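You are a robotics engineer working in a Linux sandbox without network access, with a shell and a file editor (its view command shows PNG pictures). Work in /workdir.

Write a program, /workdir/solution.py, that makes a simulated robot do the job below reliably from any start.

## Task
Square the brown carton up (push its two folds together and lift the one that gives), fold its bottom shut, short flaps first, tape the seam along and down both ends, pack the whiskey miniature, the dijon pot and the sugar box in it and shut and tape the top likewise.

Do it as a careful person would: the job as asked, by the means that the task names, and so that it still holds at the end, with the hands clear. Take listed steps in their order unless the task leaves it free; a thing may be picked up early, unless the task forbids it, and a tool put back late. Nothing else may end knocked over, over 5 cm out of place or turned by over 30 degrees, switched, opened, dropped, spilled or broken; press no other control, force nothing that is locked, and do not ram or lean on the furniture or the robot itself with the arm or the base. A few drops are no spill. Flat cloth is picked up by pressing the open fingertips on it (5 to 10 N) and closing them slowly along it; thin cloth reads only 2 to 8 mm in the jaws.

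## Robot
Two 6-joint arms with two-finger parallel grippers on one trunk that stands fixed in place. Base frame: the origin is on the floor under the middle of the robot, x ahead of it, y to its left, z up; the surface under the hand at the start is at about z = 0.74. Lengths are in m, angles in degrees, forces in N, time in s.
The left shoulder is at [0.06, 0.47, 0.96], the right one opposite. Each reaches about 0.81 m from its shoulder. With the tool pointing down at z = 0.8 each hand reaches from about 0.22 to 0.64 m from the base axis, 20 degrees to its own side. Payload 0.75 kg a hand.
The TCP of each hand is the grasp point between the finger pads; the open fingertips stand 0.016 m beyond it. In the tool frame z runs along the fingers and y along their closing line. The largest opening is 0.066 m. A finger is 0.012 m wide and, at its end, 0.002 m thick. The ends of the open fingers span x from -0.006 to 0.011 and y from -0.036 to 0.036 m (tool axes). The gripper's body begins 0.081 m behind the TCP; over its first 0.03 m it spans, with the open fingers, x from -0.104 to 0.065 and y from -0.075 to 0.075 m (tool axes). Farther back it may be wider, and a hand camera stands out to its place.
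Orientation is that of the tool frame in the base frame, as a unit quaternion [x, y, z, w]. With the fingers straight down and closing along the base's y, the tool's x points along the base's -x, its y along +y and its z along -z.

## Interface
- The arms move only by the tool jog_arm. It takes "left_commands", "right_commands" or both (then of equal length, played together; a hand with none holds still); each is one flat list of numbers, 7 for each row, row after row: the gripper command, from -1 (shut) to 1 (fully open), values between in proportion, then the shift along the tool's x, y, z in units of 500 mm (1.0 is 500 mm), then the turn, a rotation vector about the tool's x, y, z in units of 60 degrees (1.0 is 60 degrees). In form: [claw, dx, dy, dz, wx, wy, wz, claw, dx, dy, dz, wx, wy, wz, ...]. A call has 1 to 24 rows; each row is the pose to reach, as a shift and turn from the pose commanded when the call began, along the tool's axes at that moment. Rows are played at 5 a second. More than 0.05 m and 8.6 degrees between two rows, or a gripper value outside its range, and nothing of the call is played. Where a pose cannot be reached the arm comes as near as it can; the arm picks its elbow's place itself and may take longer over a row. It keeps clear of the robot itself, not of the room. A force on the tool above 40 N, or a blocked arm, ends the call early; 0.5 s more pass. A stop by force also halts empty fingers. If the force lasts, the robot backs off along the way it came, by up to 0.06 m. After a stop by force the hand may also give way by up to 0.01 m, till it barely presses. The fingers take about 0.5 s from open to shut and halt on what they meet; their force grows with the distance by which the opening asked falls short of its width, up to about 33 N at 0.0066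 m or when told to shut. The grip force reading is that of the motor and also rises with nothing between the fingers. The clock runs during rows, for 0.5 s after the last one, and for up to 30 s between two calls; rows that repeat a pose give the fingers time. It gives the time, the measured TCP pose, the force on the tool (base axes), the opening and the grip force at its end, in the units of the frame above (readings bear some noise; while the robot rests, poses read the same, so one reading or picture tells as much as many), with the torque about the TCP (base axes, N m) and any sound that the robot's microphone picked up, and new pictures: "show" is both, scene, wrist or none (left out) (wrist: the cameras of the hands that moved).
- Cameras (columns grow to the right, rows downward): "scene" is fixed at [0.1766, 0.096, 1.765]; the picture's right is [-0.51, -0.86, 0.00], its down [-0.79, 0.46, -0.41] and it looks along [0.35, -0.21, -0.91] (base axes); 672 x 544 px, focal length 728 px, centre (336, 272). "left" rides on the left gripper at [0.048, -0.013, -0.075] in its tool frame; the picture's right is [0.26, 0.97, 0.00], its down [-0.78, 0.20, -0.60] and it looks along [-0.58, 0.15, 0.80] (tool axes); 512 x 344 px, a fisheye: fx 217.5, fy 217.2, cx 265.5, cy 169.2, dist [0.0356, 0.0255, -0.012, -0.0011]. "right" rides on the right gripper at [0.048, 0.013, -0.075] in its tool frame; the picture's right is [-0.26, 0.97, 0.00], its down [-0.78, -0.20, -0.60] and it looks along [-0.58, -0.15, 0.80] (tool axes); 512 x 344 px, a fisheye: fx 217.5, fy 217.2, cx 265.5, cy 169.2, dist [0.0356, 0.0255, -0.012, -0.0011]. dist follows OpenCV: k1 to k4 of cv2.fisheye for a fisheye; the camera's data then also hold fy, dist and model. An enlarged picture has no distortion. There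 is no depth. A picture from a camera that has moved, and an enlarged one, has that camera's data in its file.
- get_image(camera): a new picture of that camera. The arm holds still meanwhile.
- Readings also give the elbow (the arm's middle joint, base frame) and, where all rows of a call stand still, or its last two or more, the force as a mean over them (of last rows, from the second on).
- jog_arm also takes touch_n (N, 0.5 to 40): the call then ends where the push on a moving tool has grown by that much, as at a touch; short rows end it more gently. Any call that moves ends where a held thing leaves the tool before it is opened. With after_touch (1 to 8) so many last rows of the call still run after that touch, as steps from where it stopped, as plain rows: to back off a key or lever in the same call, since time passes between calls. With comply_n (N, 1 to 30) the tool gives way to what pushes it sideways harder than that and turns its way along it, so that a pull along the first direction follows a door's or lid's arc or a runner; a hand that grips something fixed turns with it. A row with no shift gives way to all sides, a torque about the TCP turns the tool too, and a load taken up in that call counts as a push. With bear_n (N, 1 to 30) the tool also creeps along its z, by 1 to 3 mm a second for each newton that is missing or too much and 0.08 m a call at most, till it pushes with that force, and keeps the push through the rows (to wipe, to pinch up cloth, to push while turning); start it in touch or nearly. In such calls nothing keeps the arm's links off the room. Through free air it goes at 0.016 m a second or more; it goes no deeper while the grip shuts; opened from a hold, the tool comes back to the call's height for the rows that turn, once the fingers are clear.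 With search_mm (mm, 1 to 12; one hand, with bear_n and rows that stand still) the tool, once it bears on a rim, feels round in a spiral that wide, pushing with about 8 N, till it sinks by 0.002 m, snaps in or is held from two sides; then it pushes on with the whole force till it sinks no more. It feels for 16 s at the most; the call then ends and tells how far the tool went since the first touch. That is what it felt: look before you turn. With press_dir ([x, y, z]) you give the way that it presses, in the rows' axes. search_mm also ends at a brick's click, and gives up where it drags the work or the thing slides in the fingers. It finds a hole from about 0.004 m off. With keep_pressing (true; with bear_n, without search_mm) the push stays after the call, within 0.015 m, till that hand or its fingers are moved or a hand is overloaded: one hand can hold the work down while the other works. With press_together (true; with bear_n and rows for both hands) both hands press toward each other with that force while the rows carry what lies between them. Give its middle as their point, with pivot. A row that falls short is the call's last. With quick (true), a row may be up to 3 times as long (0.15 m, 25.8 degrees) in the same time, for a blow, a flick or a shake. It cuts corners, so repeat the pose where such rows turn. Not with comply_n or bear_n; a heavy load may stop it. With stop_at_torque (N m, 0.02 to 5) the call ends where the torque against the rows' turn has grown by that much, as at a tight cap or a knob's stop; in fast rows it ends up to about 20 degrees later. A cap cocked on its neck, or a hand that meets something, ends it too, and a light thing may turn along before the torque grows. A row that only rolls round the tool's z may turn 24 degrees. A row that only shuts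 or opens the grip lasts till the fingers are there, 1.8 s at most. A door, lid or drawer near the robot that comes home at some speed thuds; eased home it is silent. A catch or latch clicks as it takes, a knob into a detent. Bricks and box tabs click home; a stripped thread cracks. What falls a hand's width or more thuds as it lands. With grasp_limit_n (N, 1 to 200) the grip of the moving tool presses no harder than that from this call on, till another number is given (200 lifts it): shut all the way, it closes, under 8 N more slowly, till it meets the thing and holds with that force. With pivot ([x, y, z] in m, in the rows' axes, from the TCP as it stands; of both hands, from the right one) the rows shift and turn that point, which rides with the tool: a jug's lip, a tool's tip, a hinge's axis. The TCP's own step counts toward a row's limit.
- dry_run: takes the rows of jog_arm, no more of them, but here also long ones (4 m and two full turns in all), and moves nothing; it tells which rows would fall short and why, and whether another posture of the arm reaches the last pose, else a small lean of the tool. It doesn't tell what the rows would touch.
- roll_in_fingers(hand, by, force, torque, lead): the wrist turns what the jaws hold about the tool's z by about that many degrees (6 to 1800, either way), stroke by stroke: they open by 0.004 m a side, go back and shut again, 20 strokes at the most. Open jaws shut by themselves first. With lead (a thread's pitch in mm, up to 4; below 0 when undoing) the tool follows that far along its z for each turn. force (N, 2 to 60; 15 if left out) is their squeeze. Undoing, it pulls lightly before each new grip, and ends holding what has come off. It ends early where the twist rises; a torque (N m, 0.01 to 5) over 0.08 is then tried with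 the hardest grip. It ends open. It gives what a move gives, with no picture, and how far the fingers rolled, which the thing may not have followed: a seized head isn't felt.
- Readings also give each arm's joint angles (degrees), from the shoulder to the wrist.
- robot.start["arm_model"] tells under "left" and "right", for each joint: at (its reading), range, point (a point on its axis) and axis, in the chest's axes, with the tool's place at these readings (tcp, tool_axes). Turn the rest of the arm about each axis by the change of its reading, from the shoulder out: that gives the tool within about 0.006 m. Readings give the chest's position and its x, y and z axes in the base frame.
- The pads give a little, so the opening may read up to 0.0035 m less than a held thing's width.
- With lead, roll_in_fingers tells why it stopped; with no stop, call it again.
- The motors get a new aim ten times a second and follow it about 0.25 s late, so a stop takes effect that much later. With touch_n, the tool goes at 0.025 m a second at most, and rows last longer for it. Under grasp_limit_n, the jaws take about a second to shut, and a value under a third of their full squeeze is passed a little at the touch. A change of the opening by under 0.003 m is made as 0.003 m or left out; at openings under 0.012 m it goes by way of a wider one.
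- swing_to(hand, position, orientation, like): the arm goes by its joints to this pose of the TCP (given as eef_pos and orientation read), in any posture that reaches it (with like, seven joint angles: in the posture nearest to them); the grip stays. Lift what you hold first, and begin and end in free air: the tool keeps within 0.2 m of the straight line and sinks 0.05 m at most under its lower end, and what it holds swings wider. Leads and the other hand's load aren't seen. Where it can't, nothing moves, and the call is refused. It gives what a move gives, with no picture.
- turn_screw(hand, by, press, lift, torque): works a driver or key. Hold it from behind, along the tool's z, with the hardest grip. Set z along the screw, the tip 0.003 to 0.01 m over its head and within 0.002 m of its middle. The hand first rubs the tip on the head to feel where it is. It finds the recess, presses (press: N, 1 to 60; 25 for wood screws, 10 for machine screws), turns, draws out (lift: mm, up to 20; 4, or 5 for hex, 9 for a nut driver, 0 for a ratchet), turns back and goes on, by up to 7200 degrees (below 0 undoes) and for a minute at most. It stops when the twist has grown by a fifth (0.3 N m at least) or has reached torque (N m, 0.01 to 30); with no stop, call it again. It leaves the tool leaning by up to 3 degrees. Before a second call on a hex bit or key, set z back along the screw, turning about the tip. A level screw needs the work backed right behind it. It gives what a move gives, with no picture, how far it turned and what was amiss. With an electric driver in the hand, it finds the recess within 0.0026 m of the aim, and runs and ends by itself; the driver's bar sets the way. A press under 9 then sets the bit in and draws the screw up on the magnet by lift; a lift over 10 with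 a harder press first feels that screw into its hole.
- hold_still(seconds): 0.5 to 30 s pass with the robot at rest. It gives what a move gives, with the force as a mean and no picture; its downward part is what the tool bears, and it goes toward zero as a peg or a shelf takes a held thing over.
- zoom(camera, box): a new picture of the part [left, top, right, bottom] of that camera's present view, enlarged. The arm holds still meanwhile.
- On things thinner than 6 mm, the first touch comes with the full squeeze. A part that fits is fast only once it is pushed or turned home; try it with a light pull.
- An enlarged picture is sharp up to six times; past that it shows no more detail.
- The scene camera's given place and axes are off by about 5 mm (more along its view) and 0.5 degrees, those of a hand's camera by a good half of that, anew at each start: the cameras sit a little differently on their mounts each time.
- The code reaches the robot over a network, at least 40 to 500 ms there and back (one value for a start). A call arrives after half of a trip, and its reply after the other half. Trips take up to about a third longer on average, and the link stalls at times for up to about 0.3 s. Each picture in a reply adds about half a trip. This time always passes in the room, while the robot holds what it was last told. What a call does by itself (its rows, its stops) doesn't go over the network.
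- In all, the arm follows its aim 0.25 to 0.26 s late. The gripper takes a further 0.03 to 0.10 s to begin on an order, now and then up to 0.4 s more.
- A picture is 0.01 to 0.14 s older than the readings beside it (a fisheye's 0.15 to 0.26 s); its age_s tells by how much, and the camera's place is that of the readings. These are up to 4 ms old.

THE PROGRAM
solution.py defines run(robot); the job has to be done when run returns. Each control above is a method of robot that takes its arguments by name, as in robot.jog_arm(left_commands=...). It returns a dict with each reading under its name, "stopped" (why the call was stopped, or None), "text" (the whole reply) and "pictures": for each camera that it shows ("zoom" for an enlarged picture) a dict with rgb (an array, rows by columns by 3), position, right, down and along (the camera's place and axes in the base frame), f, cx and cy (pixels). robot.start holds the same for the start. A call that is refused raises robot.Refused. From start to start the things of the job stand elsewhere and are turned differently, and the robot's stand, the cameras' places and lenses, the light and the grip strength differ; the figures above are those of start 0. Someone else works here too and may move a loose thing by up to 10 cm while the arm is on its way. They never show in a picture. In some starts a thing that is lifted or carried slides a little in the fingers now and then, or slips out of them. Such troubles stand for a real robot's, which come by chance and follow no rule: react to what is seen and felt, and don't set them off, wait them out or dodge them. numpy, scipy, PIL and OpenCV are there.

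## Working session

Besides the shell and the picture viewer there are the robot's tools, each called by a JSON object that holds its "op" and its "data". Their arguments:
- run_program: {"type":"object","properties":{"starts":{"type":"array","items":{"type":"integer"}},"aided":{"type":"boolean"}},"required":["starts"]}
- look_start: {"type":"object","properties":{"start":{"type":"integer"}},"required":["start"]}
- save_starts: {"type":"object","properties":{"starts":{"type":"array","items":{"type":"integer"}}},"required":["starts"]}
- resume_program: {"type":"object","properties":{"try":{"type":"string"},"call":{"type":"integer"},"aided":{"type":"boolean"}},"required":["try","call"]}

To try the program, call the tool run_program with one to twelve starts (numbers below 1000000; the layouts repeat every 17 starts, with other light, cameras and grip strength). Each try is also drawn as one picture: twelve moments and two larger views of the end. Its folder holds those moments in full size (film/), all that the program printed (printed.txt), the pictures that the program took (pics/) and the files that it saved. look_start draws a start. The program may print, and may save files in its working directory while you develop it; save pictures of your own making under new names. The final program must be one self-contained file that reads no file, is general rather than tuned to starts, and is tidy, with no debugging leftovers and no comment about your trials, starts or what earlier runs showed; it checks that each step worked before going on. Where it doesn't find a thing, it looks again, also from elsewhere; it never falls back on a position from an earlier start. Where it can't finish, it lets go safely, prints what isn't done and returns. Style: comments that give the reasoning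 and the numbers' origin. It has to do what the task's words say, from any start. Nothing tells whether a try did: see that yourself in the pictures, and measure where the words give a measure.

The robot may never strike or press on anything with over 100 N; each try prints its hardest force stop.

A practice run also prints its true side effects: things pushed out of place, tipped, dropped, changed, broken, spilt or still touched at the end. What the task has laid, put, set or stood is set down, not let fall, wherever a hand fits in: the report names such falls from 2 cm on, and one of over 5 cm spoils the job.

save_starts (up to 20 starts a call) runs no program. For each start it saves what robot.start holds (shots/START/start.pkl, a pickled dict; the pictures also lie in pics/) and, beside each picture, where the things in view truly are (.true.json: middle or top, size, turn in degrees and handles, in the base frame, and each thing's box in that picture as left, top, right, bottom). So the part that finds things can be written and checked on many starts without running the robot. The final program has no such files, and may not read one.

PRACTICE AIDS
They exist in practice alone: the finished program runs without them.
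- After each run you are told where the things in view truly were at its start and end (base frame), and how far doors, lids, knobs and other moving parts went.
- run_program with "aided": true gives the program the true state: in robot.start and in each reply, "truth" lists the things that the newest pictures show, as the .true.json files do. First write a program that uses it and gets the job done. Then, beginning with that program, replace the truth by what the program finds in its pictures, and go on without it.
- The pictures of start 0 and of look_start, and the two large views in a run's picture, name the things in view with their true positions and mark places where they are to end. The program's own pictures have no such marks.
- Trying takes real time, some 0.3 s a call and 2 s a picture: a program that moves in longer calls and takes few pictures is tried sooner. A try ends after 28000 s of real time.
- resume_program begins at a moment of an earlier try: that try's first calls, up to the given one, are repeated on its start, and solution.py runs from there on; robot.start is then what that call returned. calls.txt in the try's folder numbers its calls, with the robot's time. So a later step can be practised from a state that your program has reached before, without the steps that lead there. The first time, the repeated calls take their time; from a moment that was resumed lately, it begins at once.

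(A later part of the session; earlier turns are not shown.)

View /workdir/v/a.png

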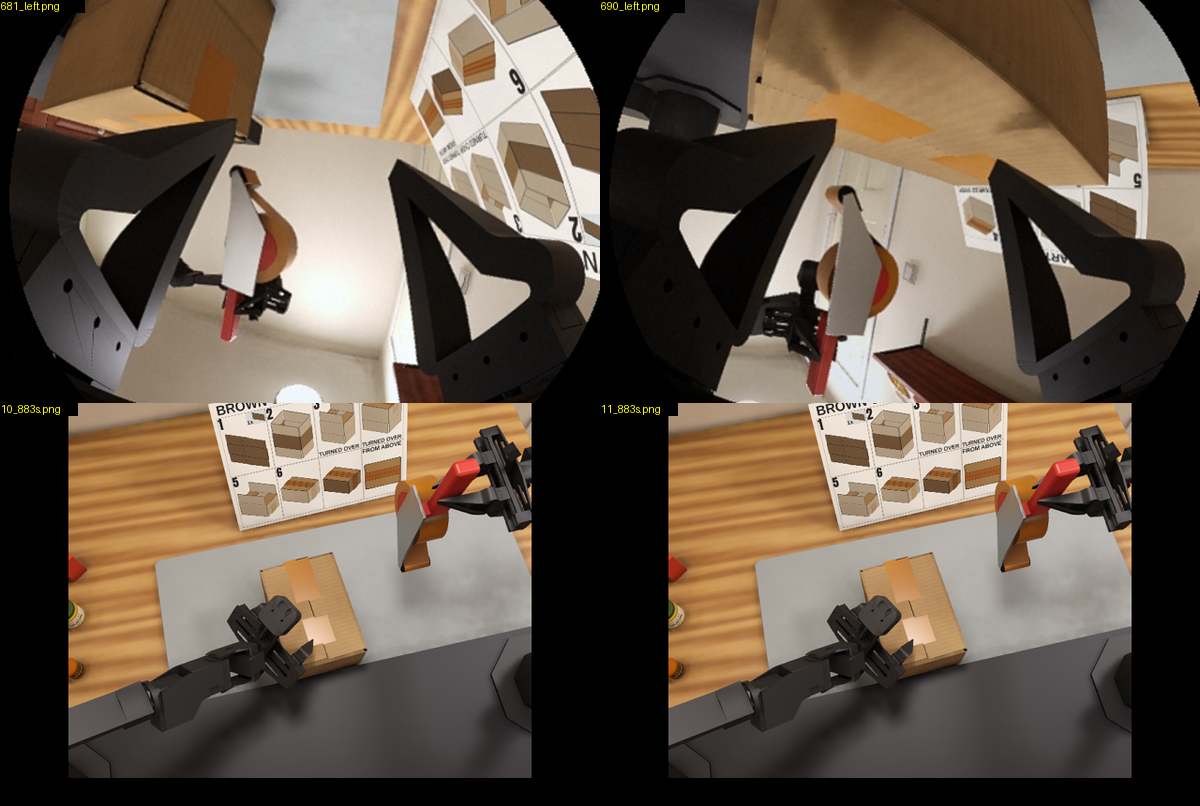

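```bash
cd /workdir && wc -l src/*.py dev/*.py && cat src/k_tape.py
```

```text
   175 src/a_geometry.py
   300 src/b_rig.py
   116 src/c_fit.py
   154 src/d_things.py
   113 src/e_find.py
   169 src/f_sight.py
   157 src/g_bench.py
   157 src/h_goods.py
   155 src/i_erect.py
   123 src/j_flaps.py
   172 src/k_tape.py
    20 src/z_job.py
    13 dev/an1.py
    24 dev/an2.py
   220 dev/base.py
    14 dev/cal1.py
    32 dev/cal2.py
     6 dev/ed.py
     8 dev/exp.py
    33 dev/fake.py
     2 dev/go.py
     8 dev/ld.py
    17 dev/rect.py
   116 dev/shim.py
   274 dev/steps.py
    35 dev/survey.py
    28 dev/t1.py
    26 dev/t10.py
    14 dev/t11.py
     6 dev/t12.py
    11 dev/t13.py
    20 dev/t14.py
    16 dev/t15.py
    26 dev/t2.py
    18 dev/t3.py
    24 dev/t4.py
    36 dev/t5.py
    26 dev/t6.py
    15 dev/t7.py
     7 dev/t8.py
     8 dev/t9.py
    17 dev/vt.py
  2911 total


# ---------------------------------------------------------------------------
# The tape gun, in the right hand
# ---------------------------------------------------------------------------

class Gun:
    GRIP = pose([-0.2, 0.0345, -0.003], DOWN)  # the hand on the handle, next to the frame
    HANDLE_WIDTH = 0.021
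    ROLLER = 0.012
    UPRIGHT = np.column_stack([-Z, X, -Y])  # roller down, tape roll away from the robot

    def __init__(self, bench):
        self.bench, self.rig, self.sight, self.arm = bench, bench.rig, bench.sight, bench.right
        self.home = None       # where it lay at first
        self.hand = self.GRIP  # the hand's pose in the gun's frame

    def find(self):
        """Look down on the gun from close by; first where it last lay, then all over the right of the bench."""
        middle = (HUB + HANDLE) / 2
        places = [] if self.home is None else [put(self.home, middle)]
        places += [put(self.bench.board, [x, y, 0.03]) for y in (-0.31, -0.45, -0.17) for x in (0, -0.12, 0.12)]
        for place in places:
            for _ in range(3):
                self.rig.travel({self.arm: self.arm.viewing(place, 0.28 * Z - 0.05 * X)}, {self.arm: OPEN})
                T, quality = find_gun(self.sight.picture('right')) or (None, 0)
                if quality < 0.5:
                    break
                if norm((put(T, middle) - place)[:2]) < 0.05:
                    return T
                place = put(T, middle)
        raise Trouble('the tape gun is not to be found')

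    def rising(self, lying):
        """The hand's way from the lying gun to the upright one.

        Lifted level, the gun would swivel in the fingers; so it is raised about its nose,
        which stays on the board till the gun hangs steeply, and swung round on it.
        """
        nose, turn = lying[:2, 3], heading(lying[:3, 0])
        spot = np.array([0.4, -0.44])  # ahead of the shoulder, where the wrist can point at the carton
        stages = [(nose, turn, up) for up in (0, 5, 10, 20)]
        stages += [(nose + t * (spot - nose), turn + t * (-90 - turn), min(40, 28 + 40 * t))
                   for t in np.linspace(0, 1, 10)]
        stages += [(spot, -90, up) for up in range(45, 91, 5)]
        return [pose([*p, BOARD + GUN_HALF_WIDTH * cos(up) + self.ROLLER * sin(up) + max(0, up - 70) * 0.0015],
                     rot(Z, t) @ rot(Y, up)) @ self.GRIP for p, t, up in stages]

    def take(self):
        arm, rig = self.arm, self.rig
        for _ in range(4):
            T = self.find()
            self.home = T if self.home is None else self.home
            way = self.rising(T)
            rig.travel({arm: shift(way[0], 0.05 * Z)}, {arm: 0.05}, Goods.LOW)
            if rig.feel(arm, way[0], 12, 0.004) < 0.004:
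                rig.grip({arm: SHUT})
                if abs(arm.opening - self.HANDLE_WIDTH) < 0.004:
                    arm.holding, self.hand = 'tape gun', self.GRIP
                    rig.go({arm: way}, step=0.015)
                    rig.by({arm: 0.08 * Z})
                    return
            rig.grip({arm: OPEN})
            rig.by({arm: 0.06 * Z})
        raise Trouble('the hand does not get hold of the tape gun')

    def put_back(self):
        arm, rig = self.arm, self.rig
        way = [shift(T, 0.004 * Z) for T in self.rising(self.home)[::-1]]
        rig.go({arm: [shift(way[0], (arm.goal - way[0])[2, 3] * Z), shift(way[0], 0.01 * Z)]})
        rig.go({arm: way}, step=0.015)
        arm.holding = None
        rig.grip({arm: 0.05})
        rig.by({arm: 0.08 * Z})

    def measure(self):
        """See with the scene camera how the gun hangs: it swivels a few degrees in the fingers."""
        for _ in range(2):
            T = self.arm.pose @ inv(self.hand)
            middle = project(self.sight.picture('scene'), put(T, HUB * [1, 0.4, 0]))
            pic = self.sight.picture('scene', [*(middle - [130, 105]).clip(0), *np.minimum(middle + [130, 105], [672, 544])])
            # The parts are taken about the grip, since that is what it turns about.
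            grip = self.GRIP[:3, 3]
            parts = [(np.subtract(middle, grip), *size) for middle, *size in GUN]
            seen, quality = fit_solid(pic, Edges(pic), parts, T @ pose(grip), [0.004, 0.003, 0.002, 4, 3, 2], tries=3)
            print('gun q',round(quality,2))
            if quality > 0.5:
                self.hand = inv(seen @ pose(-grip)) @ self.arm.pose
                return
            self.rig.by({self.arm: 0.03 * Z - 0.03 * X})
        raise Trouble('the tape gun is not to be seen in the hand')

    def at(self, top, u, w, slant, pry=0):
        """The hand's pose that has the roller u along the seam and w over the top, the handle slanting ahead.

        The roller is pressed sideways by turning the hand on by pry, which forces the jaws apart.
        """
        T = top @ pose([u, 0, w], rot(Y, -slant) @ self.UPRIGHT) @ self.hand
        return about(T, T[:3, 3], top[:3, 1], pry)

    def roll(self, top, stages):
        """Move through these (u, w, slant, pry); returns how often tape was heard to rip off the roll."""
        self.rig.heard = []
        self.rig.go({self.arm: [self.at(top, *stage) for stage in stages]}, step=0.005, turn=2.5)
        return ' '.join(self.rig.heard).count('rip')

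    def press(self, top, u, w, slant, way, torque):
        """Pry the roller against an end wall till the twist has grown by torque; returns the angle."""
        free = self.arm.torque
        for pry in way * np.arange(14, 36, 3):
            self.roll(top, [(u, w, slant, pry)])
            print(pry,round((self.arm.torque - free) @ top[:3, 1],2),end=';')
            if abs((self.arm.torque - free) @ top[:3, 1]) > torque:
                break
        return pry


def hold_seam(bench, top):
    """The open left hand presses both long flaps down at the near end, a fingertip on each."""
    def at(w):
        return top @ tip_at([-0.065, 0, w], rot(Y, -40) @ DOWN)

    bench.rig.travel({bench.left: at(0.058)}, {bench.left: OPEN}, top[2, 3] + 0.07)
    # The flaps push back with about 15 N, and the tilted hand gives 20 mm to that.
    bench.rig.go({bench.left: at(-0.018)}, step=0.006)


def hold_aside(bench, top):
    """Once the tape holds the flaps, the left hand makes way and steadies the carton beside the seam."""
    def at(w):
        return top @ tip_at([0.02, 0.052, w], slanted(bench.left, 54))

    rig, left = bench.rig, bench.left
    rig.by({left: 0.04 * Z}, step=0.008)
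    rig.go({left: [shift(left.goal, 0.1 * Y + 0.02 * Z), shift(at(0.04), 0.03 * Y), at(0.02)]}, {left: SHUT})
    rig.go({left: at(-0.02)}, step=0.006)


def tape_seam(bench, gun):
    """One strip: up the far end, along the seam and down the near end."""
    rig, end = bench.rig, LONG + CARD / 2 + gun.ROLLER
    top = shift(bench.carton, (HINGE_LONG + CARD / 2) * Z)
    bench.rest(bench.left)
    over = gun.at(top, end + 0.02, 0.04, 12)
    rig.reach({gun.arm: [shift(gun.arm.goal, max(0, (over - gun.arm.goal)[2, 3]) * Z), shift(over, -0.12 * Y), over]})
    gun.measure()
    spy_gun(top, 'after')
    hold_seam(bench, top)
    rig.reach({gun.arm: gun.at(top, end + 0.02, -0.056, 10)}, step=0.012)
    def R(*stages):
        n=gun.roll(top,stages); spy_gun(top,(stages[-1],n,rig.right.torque[1],rig.right.opening))
    gun.roll(top, [(end + 0.02, -0.056, 10)])
    pry = gun.press(top, end - 0.008, -0.054, 8, 1, 1.1)
    R((end - 0.008, -0.004, 8, pry))
    R((end - 0.01, 0.009, 8, pry), (end - 0.022, 0.009, 9, pry - 4))
    R((end - 0.036, -0.004, 10, pry - 9))
    R((end - 0.06, -0.005, 10, 12), (0.025, -0.005, 10, 10))
    hold_aside(bench, top)
    R((-0.09, -0.005, 14, 8))
    R((-end - 0.015, -0.005, 18, 6))
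    R((-end + 0.006, -0.012, 50, 9))
    pry = gun.press(top, -end + 0.006, -0.012, 50, -1, 0.9)
    R((-end + 0.006, -0.012, 50, pry))
    R((-end + 0.006, -0.056, 50, pry))
    R((-end + 0.006, -0.056, 50, 5))
    for k in (0.06, 0.09, 0.11, 0.13):
        R((-end - k * cos(35), -0.05 + k * sin(35), np.interp(k, [0.02, 0.1], [50, 20])))
        if 'snap' in ' '.join(rig.heard):
            break
    rig.go({gun.arm: [gun.at(top, -0.17, 0.04, 10), shift(gun.at(top, -0.05, 0.05, 5), -0.2 * Y)]})
    rig.by({bench.left: 0.05 * Z + 0.02 * Y})
    bench.upper.update(left=90.0, right=90.0)
```

```bash
cd /workdir && cat src/a_geometry.py src/b_rig.py
```

```text
import re
from collections import namedtuple

import cv2
import numpy as np
from scipy.spatial.transform import Rotation

# ---------------------------------------------------------------------------
# Geometry. Poses are 4x4 matrices, lengths in m, angles in degrees.
# ---------------------------------------------------------------------------

X, Y, Z = np.eye(3)
FINGERTIP = 0.016  # the fingertips stand this far beyond the TCP


class Trouble(Exception):
    """A step could not be done; the message says which."""


class Slipped(Trouble):
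    """What a hand held has left it."""


def sin(deg):
    return np.sin(np.radians(deg))


def cos(deg):
    return np.cos(np.radians(deg))


def norm(v):
    return float(np.linalg.norm(v))


def unit(v):
    return np.asarray(v, float) / np.linalg.norm(v)


def level(v):
    """The horizontal direction of a vector."""
    return unit([v[0], v[1], 0.0])


def heading(v):
    return float(np.degrees(np.arctan2(v[1], v[0])))


def wrap(angle, period=360.0):
    return (angle + period / 2) % period - period / 2


def rot(axis, deg):
    x, y, z = unit(axis)
    K = np.array([[0, -z, y], [z, 0, -x], [-y, x, 0]])
    return np.eye(3) + sin(deg) * K + (1 - cos(deg)) * K @ K


def rotvec(R):
    return Rotation.from_matrix(R).as_rotvec(degrees=True)


def from_rotvec(v):
    return Rotation.from_rotvec(np.array(v, float), degrees=True).as_matrix()


def pose(p=(0, 0, 0), R=np.eye(3)):
    T = np.eye(4)
    T[:3, :3], T[:3, 3] = R, p
    return T


def inv(T):
    return pose(-T[:3, :3].T @ T[:3, 3], T[:3, :3].T)


def put(T, points):
    """Points given in the frame T, in the frame that T is given in."""
    return np.asarray(points, float) @ T[:3, :3].T + T[:3, 3]


def shift(T, d):
    return pose(T[:3, 3] + np.asarray(d, float), T[:3, :3])


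def about(T, point, axis, deg):
    R = rot(axis, deg)
    return pose(point + R @ (T[:3, 3] - point), R @ T[:3, :3])


def twist(x, point):
    """The motion that turns about a point by the rotation vector x[3:] and shifts by x[:3]."""
    R = from_rotvec(x[3:6])
    return pose(point - R @ point + x[:3], R)


def blend(A, B, t):
    turn = from_rotvec(t * rotvec(A[:3, :3].T @ B[:3, :3]))
    return pose(A[:3, 3] + t * (B[:3, 3] - A[:3, 3]), A[:3, :3] @ turn)


def apart(A, B):
    """Distance and angle between two poses."""
    return norm(A[:3, 3] - B[:3, 3]), norm(rotvec(A[:3, :3].T @ B[:3, :3]))


def aim(z, y):
    """Tool axes with the fingers along z and the closing line as near to y as can be."""
    z = unit(z)
    x = unit(np.cross(y, z))
    return np.column_stack([x, np.cross(z, x), z])


def tip_at(p, R):
    """The TCP pose that puts the middle of the fingertips at p."""
    return pose(np.asarray(p, float) - FINGERTIP * R[:, 2], R)


DOWN = aim(-Z, Y)


# ---------------------------------------------------------------------------
# Cameras
# ---------------------------------------------------------------------------

def project(pic, points):
    """Pixel (column, row) of points in a picture."""
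    d = np.asarray(points, float) - pic['position']
    x, y, z = d @ pic['right'], d @ pic['down'], d @ pic['along']
    if pic.get('model') == 'fisheye':
        r = np.maximum(np.hypot(x, y), 1e-9)
        t = np.minimum(np.arctan2(r, z), 1.5)
        k = pic['dist']
        s = t * (1 + k[0] * t**2 + k[1] * t**4 + k[2] * t**6 + k[3] * t**8) / r
    else:
        s = 1 / np.maximum(z, 1e-3)
    return np.stack([pic['cx'] + pic['f'] * x * s, pic['cy'] + pic.get('fy', pic['f']) * y * s], -1)


def rays(pic, pixels):
    """Unit directions in which pixels look."""
    pixels = np.asarray(pixels, float)
    x = (pixels[..., 0] - pic['cx']) / pic['f']
    y = (pixels[..., 1] - pic['cy']) / pic.get('fy', pic['f'])
    z = np.ones_like(x)
    if pic.get('model') == 'fisheye':
        r = t = np.maximum(np.hypot(x, y), 1e-9)
        k = pic['dist']
        for _ in range(8):
            t = r / (1 + k[0] * t**2 + k[1] * t**4 + k[2] * t**6 + k[3] * t**8)
        x, y, z = x * np.sin(t) / r, y * np.sin(t) / r, np.cos(t)
    d = x[..., None] * pic['right'] + y[..., None] * pic['down'] + z[..., None] * pic['along']
    return d / np.linalg.norm(d, axis=-1, keepdims=True)


def on_plane(pic, pixels, z):
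    """Where pixels meet the level plane at height z."""
    d = rays(pic, pixels)
    return pic['position'] + d * ((z - pic['position'][2]) / np.minimum(d[..., 2], -1e-3))[..., None]


def camera_pose(pic):
    return pose(pic['position'], aim(pic['along'], pic['down']))


def moved(pic, T):
    """The picture with its camera carried along by the rigid motion T."""
    axes = {k: T[:3, :3] @ pic[k] for k in ('right', 'down', 'along')}
    return {**pic, **axes, 'position': put(T, pic['position'])}


def in_view(pic, pixels, margin=2):
    rows, cols = pic['rgb'].shape[:2]
    u, v = pixels[..., 0], pixels[..., 1]
    return (u >= margin) & (u < cols - 1 - margin) & (v >= margin) & (v < rows - 1 - margin)


# ---------------------------------------------------------------------------
# The arms
# ---------------------------------------------------------------------------

OPEN = 0.066   # widest opening of the jaws
SHUT = 0.0
CAMERA = np.array([0.048, 0, -0.075])  # in the tool frame
CLEAR = 0.95   # a hand that stays above this height passes over the carton's flaps
DECK = (0.175, 0.833)  # x and z of the front edge of the deck that the arms stand on
# Corners of the hand in the tool frame: fingertips, rail, camera and the bracket opposite it.
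HULL = np.array([[0, 0.036, 0.016], [0, -0.036, 0.016], [0, 0.075, -0.081], [0, -0.075, -0.081],
                 [0.065, 0, -0.07], [-0.104, 0.02, -0.081], [-0.104, -0.02, -0.081]])


class Arm:
    """One arm: its kinematics, how it trails its command, and what is known of its errors.

    All poses that go in and out are true ones: the offsets of the joints'
    readings, which Sight estimates, are taken care of here.
    """

    JOINTS = [0, 1, 3, 4, 5, 6]  # the third of the seven readings is a dummy
    UPPER, FORE, HAND, KINK = 0.3058, 0.300, 0.200, 11.23  # links and the upper arm's bend, from arm_model
    EASY_REACH = 0.58  # shoulder to wrist; farther out the elbow is nearly straight and hard to steer

    def __init__(self, name, start):
        self.name = name
        self.out = Y if name == 'left' else -Y  # toward its own side
        model = start['arm_model'][name]
        self.shoulder = np.add(start['chest position'], model['point'][1])
        self.low, self.high = np.array(model['range'])[self.JOINTS].T
        self.offset = np.zeros(6)      # true joint angles minus their readings
        self.drag = np.zeros(6)        # -1 to 1: the way each joint last moved against its friction
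        self.holding = None
        self.read(start)
        self.jaws = min(self.opening, OPEN)
        self.sync()

    def read(self, reply):
        get = lambda key: reply[f'{self.name}_{key}']
        self.reading = pose(get('eef_pos'), Rotation.from_quat(get('orientation')).as_matrix())
        self.force, self.torque, self.opening = np.array(get('force')), np.array(get('torque')), get('opening')
        # The pose is read more finely than the angles, so take them from it where they agree.
        coarse, fine = np.array(get('joint angles'))[self.JOINTS], self.solve(self.reading)
        self.q = fine if fine is not None and np.abs(fine - coarse).max() < 3 else coarse

    @property
    def pose(self):
        return self.chain(self.q + self.offset)[0]

    def sync(self):
        """Take the present place as the goal, and infer the command that holds the arm there."""
        self.goal_q = self.q + self.offset
        self.goal = self.pose
        self.command = self.command_for(self.goal_q, self.drag)

    def chain(self, q):
        """The tool's pose, the joints' axes and a point on each axis."""
        s = -self.out[1]
        base = rot(Z, s * q[0])
        elbow = self.shoulder + self.UPPER * (base @ rot(Y, q[1] + self.KINK))[:, 2]
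        fore = base @ rot(Y, q[1] + q[2])
        wrist = elbow + self.FORE * fore[:, 2]
        rolled = fore @ rot(Z, s * q[3])
        R = rolled @ rot(Y, q[4]) @ rot(Z, s * q[5])
        axes = np.array([s * Z, base[:, 1], base[:, 1], s * fore[:, 2], rolled[:, 1], s * R[:, 2]])
        points = np.array([self.shoulder, self.shoulder, elbow, wrist, wrist, wrist])
        return pose(wrist + self.HAND * R[:, 2], R), axes, points

    def wrist(self, T):
        return T[:3, 3] - self.HAND * T[:3, 2] - self.shoulder

    def solve(self, T):
        """Joint angles for a pose, elbow up and wrist unflipped as at the start; None if there are none."""
        w = self.wrist(T)
        d, s = norm(w), -self.out[1]
        if not 0.1 < d < self.UPPER + self.FORE - 0.001:
            return None
        slope = np.degrees(np.arctan2(np.hypot(w[0], w[1]), w[2]))
        a, b = (np.degrees(np.arccos((one**2 + d * d - other**2) / (2 * one * d)))
                for one, other in ((self.UPPER, self.FORE), (self.FORE, self.UPPER)))
        M = (rot(Z, heading(w)) @ rot(Y, slope + b)).T @ T[:3, :3]
        q = np.array([s * heading(w), slope - a - self.KINK, a + b + self.KINK, s * heading(M[:, 2]),
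                      np.degrees(np.arccos(np.clip(M[2, 2], -1, 1))), s * heading([-M[2, 0], M[2, 1]])])
        return q if (q > self.low).all() and (q < self.high).all() else None

    def easy(self, T, reach=EASY_REACH, bend=14):
        """Is the pose well within reach, off the joints' ends, the straight wrist and the robot's deck?"""
        q, hull = self.solve(T), put(T, HULL)
        return (q is not None and norm(self.wrist(T)) <= reach and q[4] > bend
                and (q > self.low + 6).all() and (q < self.high - 6).all()
                and not ((hull[:, 0] < DECK[0] + 0.02) & (hull[:, 2] < DECK[1] + 0.05)).any())

    def lean(self, T, axis, least=0):
        """The pose tilted about its fingertips, wrist toward the shoulder, as far as the reach needs."""
        tip = put(T, [0, 0, FINGERTIP])
        sign = -np.sign(np.cross(axis, -T[:3, 2]) @ self.wrist(T))
        for angle in range(least, 50):
            leaning = about(T, tip, axis, sign * angle)
            if norm(self.wrist(leaning)) <= self.EASY_REACH:
                break
        return leaning

    def above(self, T, height):
        """The pose raised till the whole hand clears a height, and drawn in if that is out of reach."""
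        T = shift(T, Z * max(0.0, height - put(T, HULL)[:, 2].min()))
        w = self.wrist(T)
        room = np.sqrt(max((self.EASY_REACH + 0.01)**2 - w[2]**2, 0.01))
        return shift(T, -level(w) * max(0.0, np.hypot(w[0], w[1]) - room))

    def viewing(self, target, offset, spin=0):
        """A pose to look at a target from that far off it, or from nearer the shoulder if need be.

        The camera looks 36 degrees inward, at the fingertips; the free half of
        its picture is centred 15 degrees off the fingers' direction.
        """
        eye = np.add(target, offset)
        for _ in range(40):
            R = aim(target - eye, rot(Z, spin) @ Y) @ rot(Y, 15)
            T = pose(eye - R @ CAMERA, R)
            if self.easy(T):
                return T
            eye = eye + 0.01 * level(self.shoulder - eye) * np.sign(norm(self.wrist(T)) - 0.4)
        raise Trouble(f'the {self.name} hand cannot look at {np.round(target, 2)}')

    def command_for(self, q, drag):
        """The pose to command so that the arm comes to rest at the true angles q.

        Each joint stops short by its friction and sags under the links' weight;
        the figures are fitted to readings against commands over the workspace.
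        """
        T, axes, points = self.chain(q)

        def torque(weight, point, carried_by):
            return (axes * np.cross(point - points, -weight * Z)).sum(1) * (np.arange(6) < carried_by)

        own = torque(8.8, points[2], 2) + torque(6.9, points[3], 3) + torque(7.8, points[3] + 0.09 * T[:3, 2], 5)
        sag = np.array([0, 0.18, -0.12, 0.03, 0, 0]) + np.array([0, 0.142, 0.125, 0.45, 0.45, 0]) * own
        friction = np.array([0.19, 0.58, 0.3, 0.24, 0.24, 0.18]) + np.array([0, 0.068, 0.035, 0, 0, 0]) * np.abs(own)
        return self.chain(np.clip(q - self.offset - sag + friction * drag, self.low + 1, self.high - 1))[0]

    def row(self, goal, jaws, before):
        """One row of a move, after the row before."""
        q = self.solve(goal)
        if q is None or np.abs(q - before.goal_q).max() > 90:
            raise Trouble(f'the {self.name} hand cannot reach {goal[:3, 3].round(2)}')
        drag = np.clip(before.drag + (q - before.goal_q) / 0.12, -1, 1)
        return Row(goal, q, drag, self.command_for(q, drag), jaws)


Row = namedtuple('Row', 'goal goal_q drag command jaws')


class Rig:
    """Both arms, moved along paths of true poses."""

    def __init__(self, robot):
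        self.robot = robot
        self.left, self.right = self.arms = Arm('left', robot.start), Arm('right', robot.start)
        self.heard = []

    def call(self, control, **arguments):
        reply = getattr(self.robot, control)(**arguments)
        if 'left_eef_pos' in reply:
            for arm in self.arms:
                arm.read(reply)
        self.heard += re.findall(r'heard: (.*)', reply['text'])
        return reply

    def rows(self, paths, jaws, step, turn, rest):
        """The paths cut into rows that jog_arm takes; the hands pass their waypoints together."""
        paths = {arm: list(np.reshape(path, (-1, 4, 4))) for arm, path in paths.items()}
        for arm in jaws:
            paths.setdefault(arm, [arm.goal])
        count = max(map(len, paths.values()))
        widths, rows = {}, {}
        for arm, path in paths.items():
            paths[arm] = [arm.goal] + path + path[-1:] * (count - len(path))
            width = np.broadcast_to(jaws.get(arm, arm.jaws), count)
            widths[arm] = [arm.jaws if np.ndim(jaws.get(arm)) else width[0], *width]
            rows[arm] = [Row(arm.goal, arm.goal_q, arm.drag, arm.command, widths[arm][0])]
        for i in range(count):
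            gaps = np.array([apart(path[i], path[i + 1]) for path in paths.values()])
            parts = max(1, int(np.ceil((gaps / [step, turn]).max())))
            for t in np.arange(1, parts + 1) / parts:
                new = {arm: arm.row(blend(path[i], path[i + 1], t), np.interp(t, [0, 1], widths[arm][i:i + 2]),
                                    rows[arm][-1]) for arm, path in paths.items()}
                # Reversing a joint's friction can make the command jump past a row's limit.
                jumps = np.array([apart(rows[arm][-1].command, new[arm].command) for arm in new])
                pieces = max(1, int(np.ceil((jumps / [0.048, 8.3]).max())))
                for arm, row in new.items():
                    last = rows[arm][-1].command
                    rows[arm] += [row._replace(command=blend(last, row.command, (k + 1) / pieces))
                                  for k in range(pieces)]
        return {arm: made[1:] + made[-1:] * rest for arm, made in rows.items()}

    def go(self, paths, jaws=None, step=0.028, turn=5.5, rest=0, touch=None):
        """Move each arm through its poses; jaws gives an opening, or one for each pose.

        With touch (N) the move ends where the hand meets something, and True is
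        returned. Any other stop raises Trouble.
        """
        rows = self.rows(paths, jaws or {}, step, turn, rest)
        total, done = len(next(iter(rows.values()))), 0
        size = int(np.ceil(total / np.ceil(total / 24)))
        while done < total:
            arguments = {'touch_n': touch} if touch else {}
            for arm in rows:
                moves = [(row.jaws, inv(arm.command) @ row.command) for row in rows[arm][done:done + size]]
                arguments[arm.name + '_commands'] = [
                    float(v) for width, D in moves
                    for v in (np.clip(2 * width / OPEN - 1, -1, 1), *D[:3, 3] / 0.5, *rotvec(D[:3, :3]) / 60)]
            reply = self.call('jog_arm', **arguments)
            why = reply['stopped'] or ''
            at = re.search(r'row (\d+)', why)
            done = min(total, done + (int(at.group(1)) if at else size))
            for arm in rows:
                arm.goal, arm.goal_q, arm.drag, arm.command, arm.jaws = rows[arm][done - 1]
            short = re.search(r'\w+ hand out of reach.*', reply['text'])
            if why or short:
                touched = 'as was asked' in why
                for arm in rows:
                    # After a touch the command keeps its lead on the arm; after other stops it has none.
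                    arm.drag = arm.drag * touched
                    arm.sync()
                if touched:
                    return True
                if short or 'left the tool' not in why:
                    raise Trouble(why or short.group(0))
                # A flap that springs off a finger is reported like a lost hold.
                for arm in rows:
                    if arm.holding and arm.opening < 0.012:
                        raise Slipped(f'the {arm.holding} slipped out of the fingers')
                ahead = {arm: made[min(done, total - 1):] for arm, made in rows.items()}
                return self.go({arm: [row.goal for row in made] for arm, made in ahead.items()},
                               {arm: [row.jaws for row in made] for arm, made in ahead.items()},
                               step, turn, 0, touch)
        return False

    def by(self, shifts, **options):
        return self.go({arm: shift(arm.goal, d) for arm, d in shifts.items()}, **options)

    def grip(self, jaws):
        """Set the openings and give the fingers time."""
        self.go({}, jaws, rest=3)

    def reach(self, paths, **options):
        """Move through free air and work off what the arms still lack at the end."""
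        self.go(paths, **options)
        goals = {arm: arm.goal for arm in paths}
        for _ in range(3):
            off = {arm: T for arm, T in goals.items() if apart(arm.pose, T)[0] > 0.0015}
            if not off:
                return
            for arm in off:
                arm.sync()
            self.go(off)

    def travel(self, targets, jaws=None, height=CLEAR):
        """Up, across by the joints at a safe height, and down to the targets."""
        paths = {}
        for arm, T in targets.items():
            ends = [arm.solve(arm.above(P, height)) for P in (arm.goal, T)]
            if ends[0] is None or ends[1] is None:
                raise Trouble(f'the {arm.name} hand has no way to {T[:3, 3].round(2)}')
            paths[arm] = ends
        count = 1 + int(max(np.abs(b - a).max() for a, b in paths.values()) / 5)
        self.go({arm: arm.above(arm.goal, height) for arm in targets})
        self.go({arm: [arm.above(arm.chain(a + (b - a) * (k + 1) / count)[0], height) for k in range(count)]
                 for arm, (a, b) in paths.items()}, jaws, step=0.04, turn=7.5)
        self.reach(targets)

    def feel(self, arm, T, force, near):
        """Move toward T till the hand meets something; returns how far short of T it is then.

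        The joints' friction reads as a force, most of all when a move begins. So the first 4 mm go
        unwatched, and a touch that is not near T counts only if a firmer try gets no farther.
        """
        self.go({arm: blend(arm.goal, T, 0.004 / max(apart(arm.goal, T)[0], 0.004))})
        short = np.inf
        for firmer in (0, 8, 8, 8, 8, 8):
            if not self.go({arm: T}, step=0.004, touch=force + firmer):
                return 0.0
            before, short = short, apart(arm.pose, T)[0]
            if short < near or before - short < 0.003:
                break
        return short

    def bear(self, goals, most, jaws=None):
        """Push on toward the goals against what resists, aiming at most that far beyond them."""
        extra = {arm: np.zeros(3) for arm in goals}
        for _ in range(4):
            self.go({arm: shift(T, extra[arm]) for arm, T in goals.items()}, jaws, step=0.006, rest=1)
            lacking = {arm: T[:3, 3] - arm.pose[:3, 3] for arm, T in goals.items()}
            if max(map(norm, lacking.values())) < 0.003:
                return
            for arm, d in lacking.items():
                extra[arm] = (extra[arm] + d) * min(1.0, most / max(norm(extra[arm] + d), 1e-6))
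```

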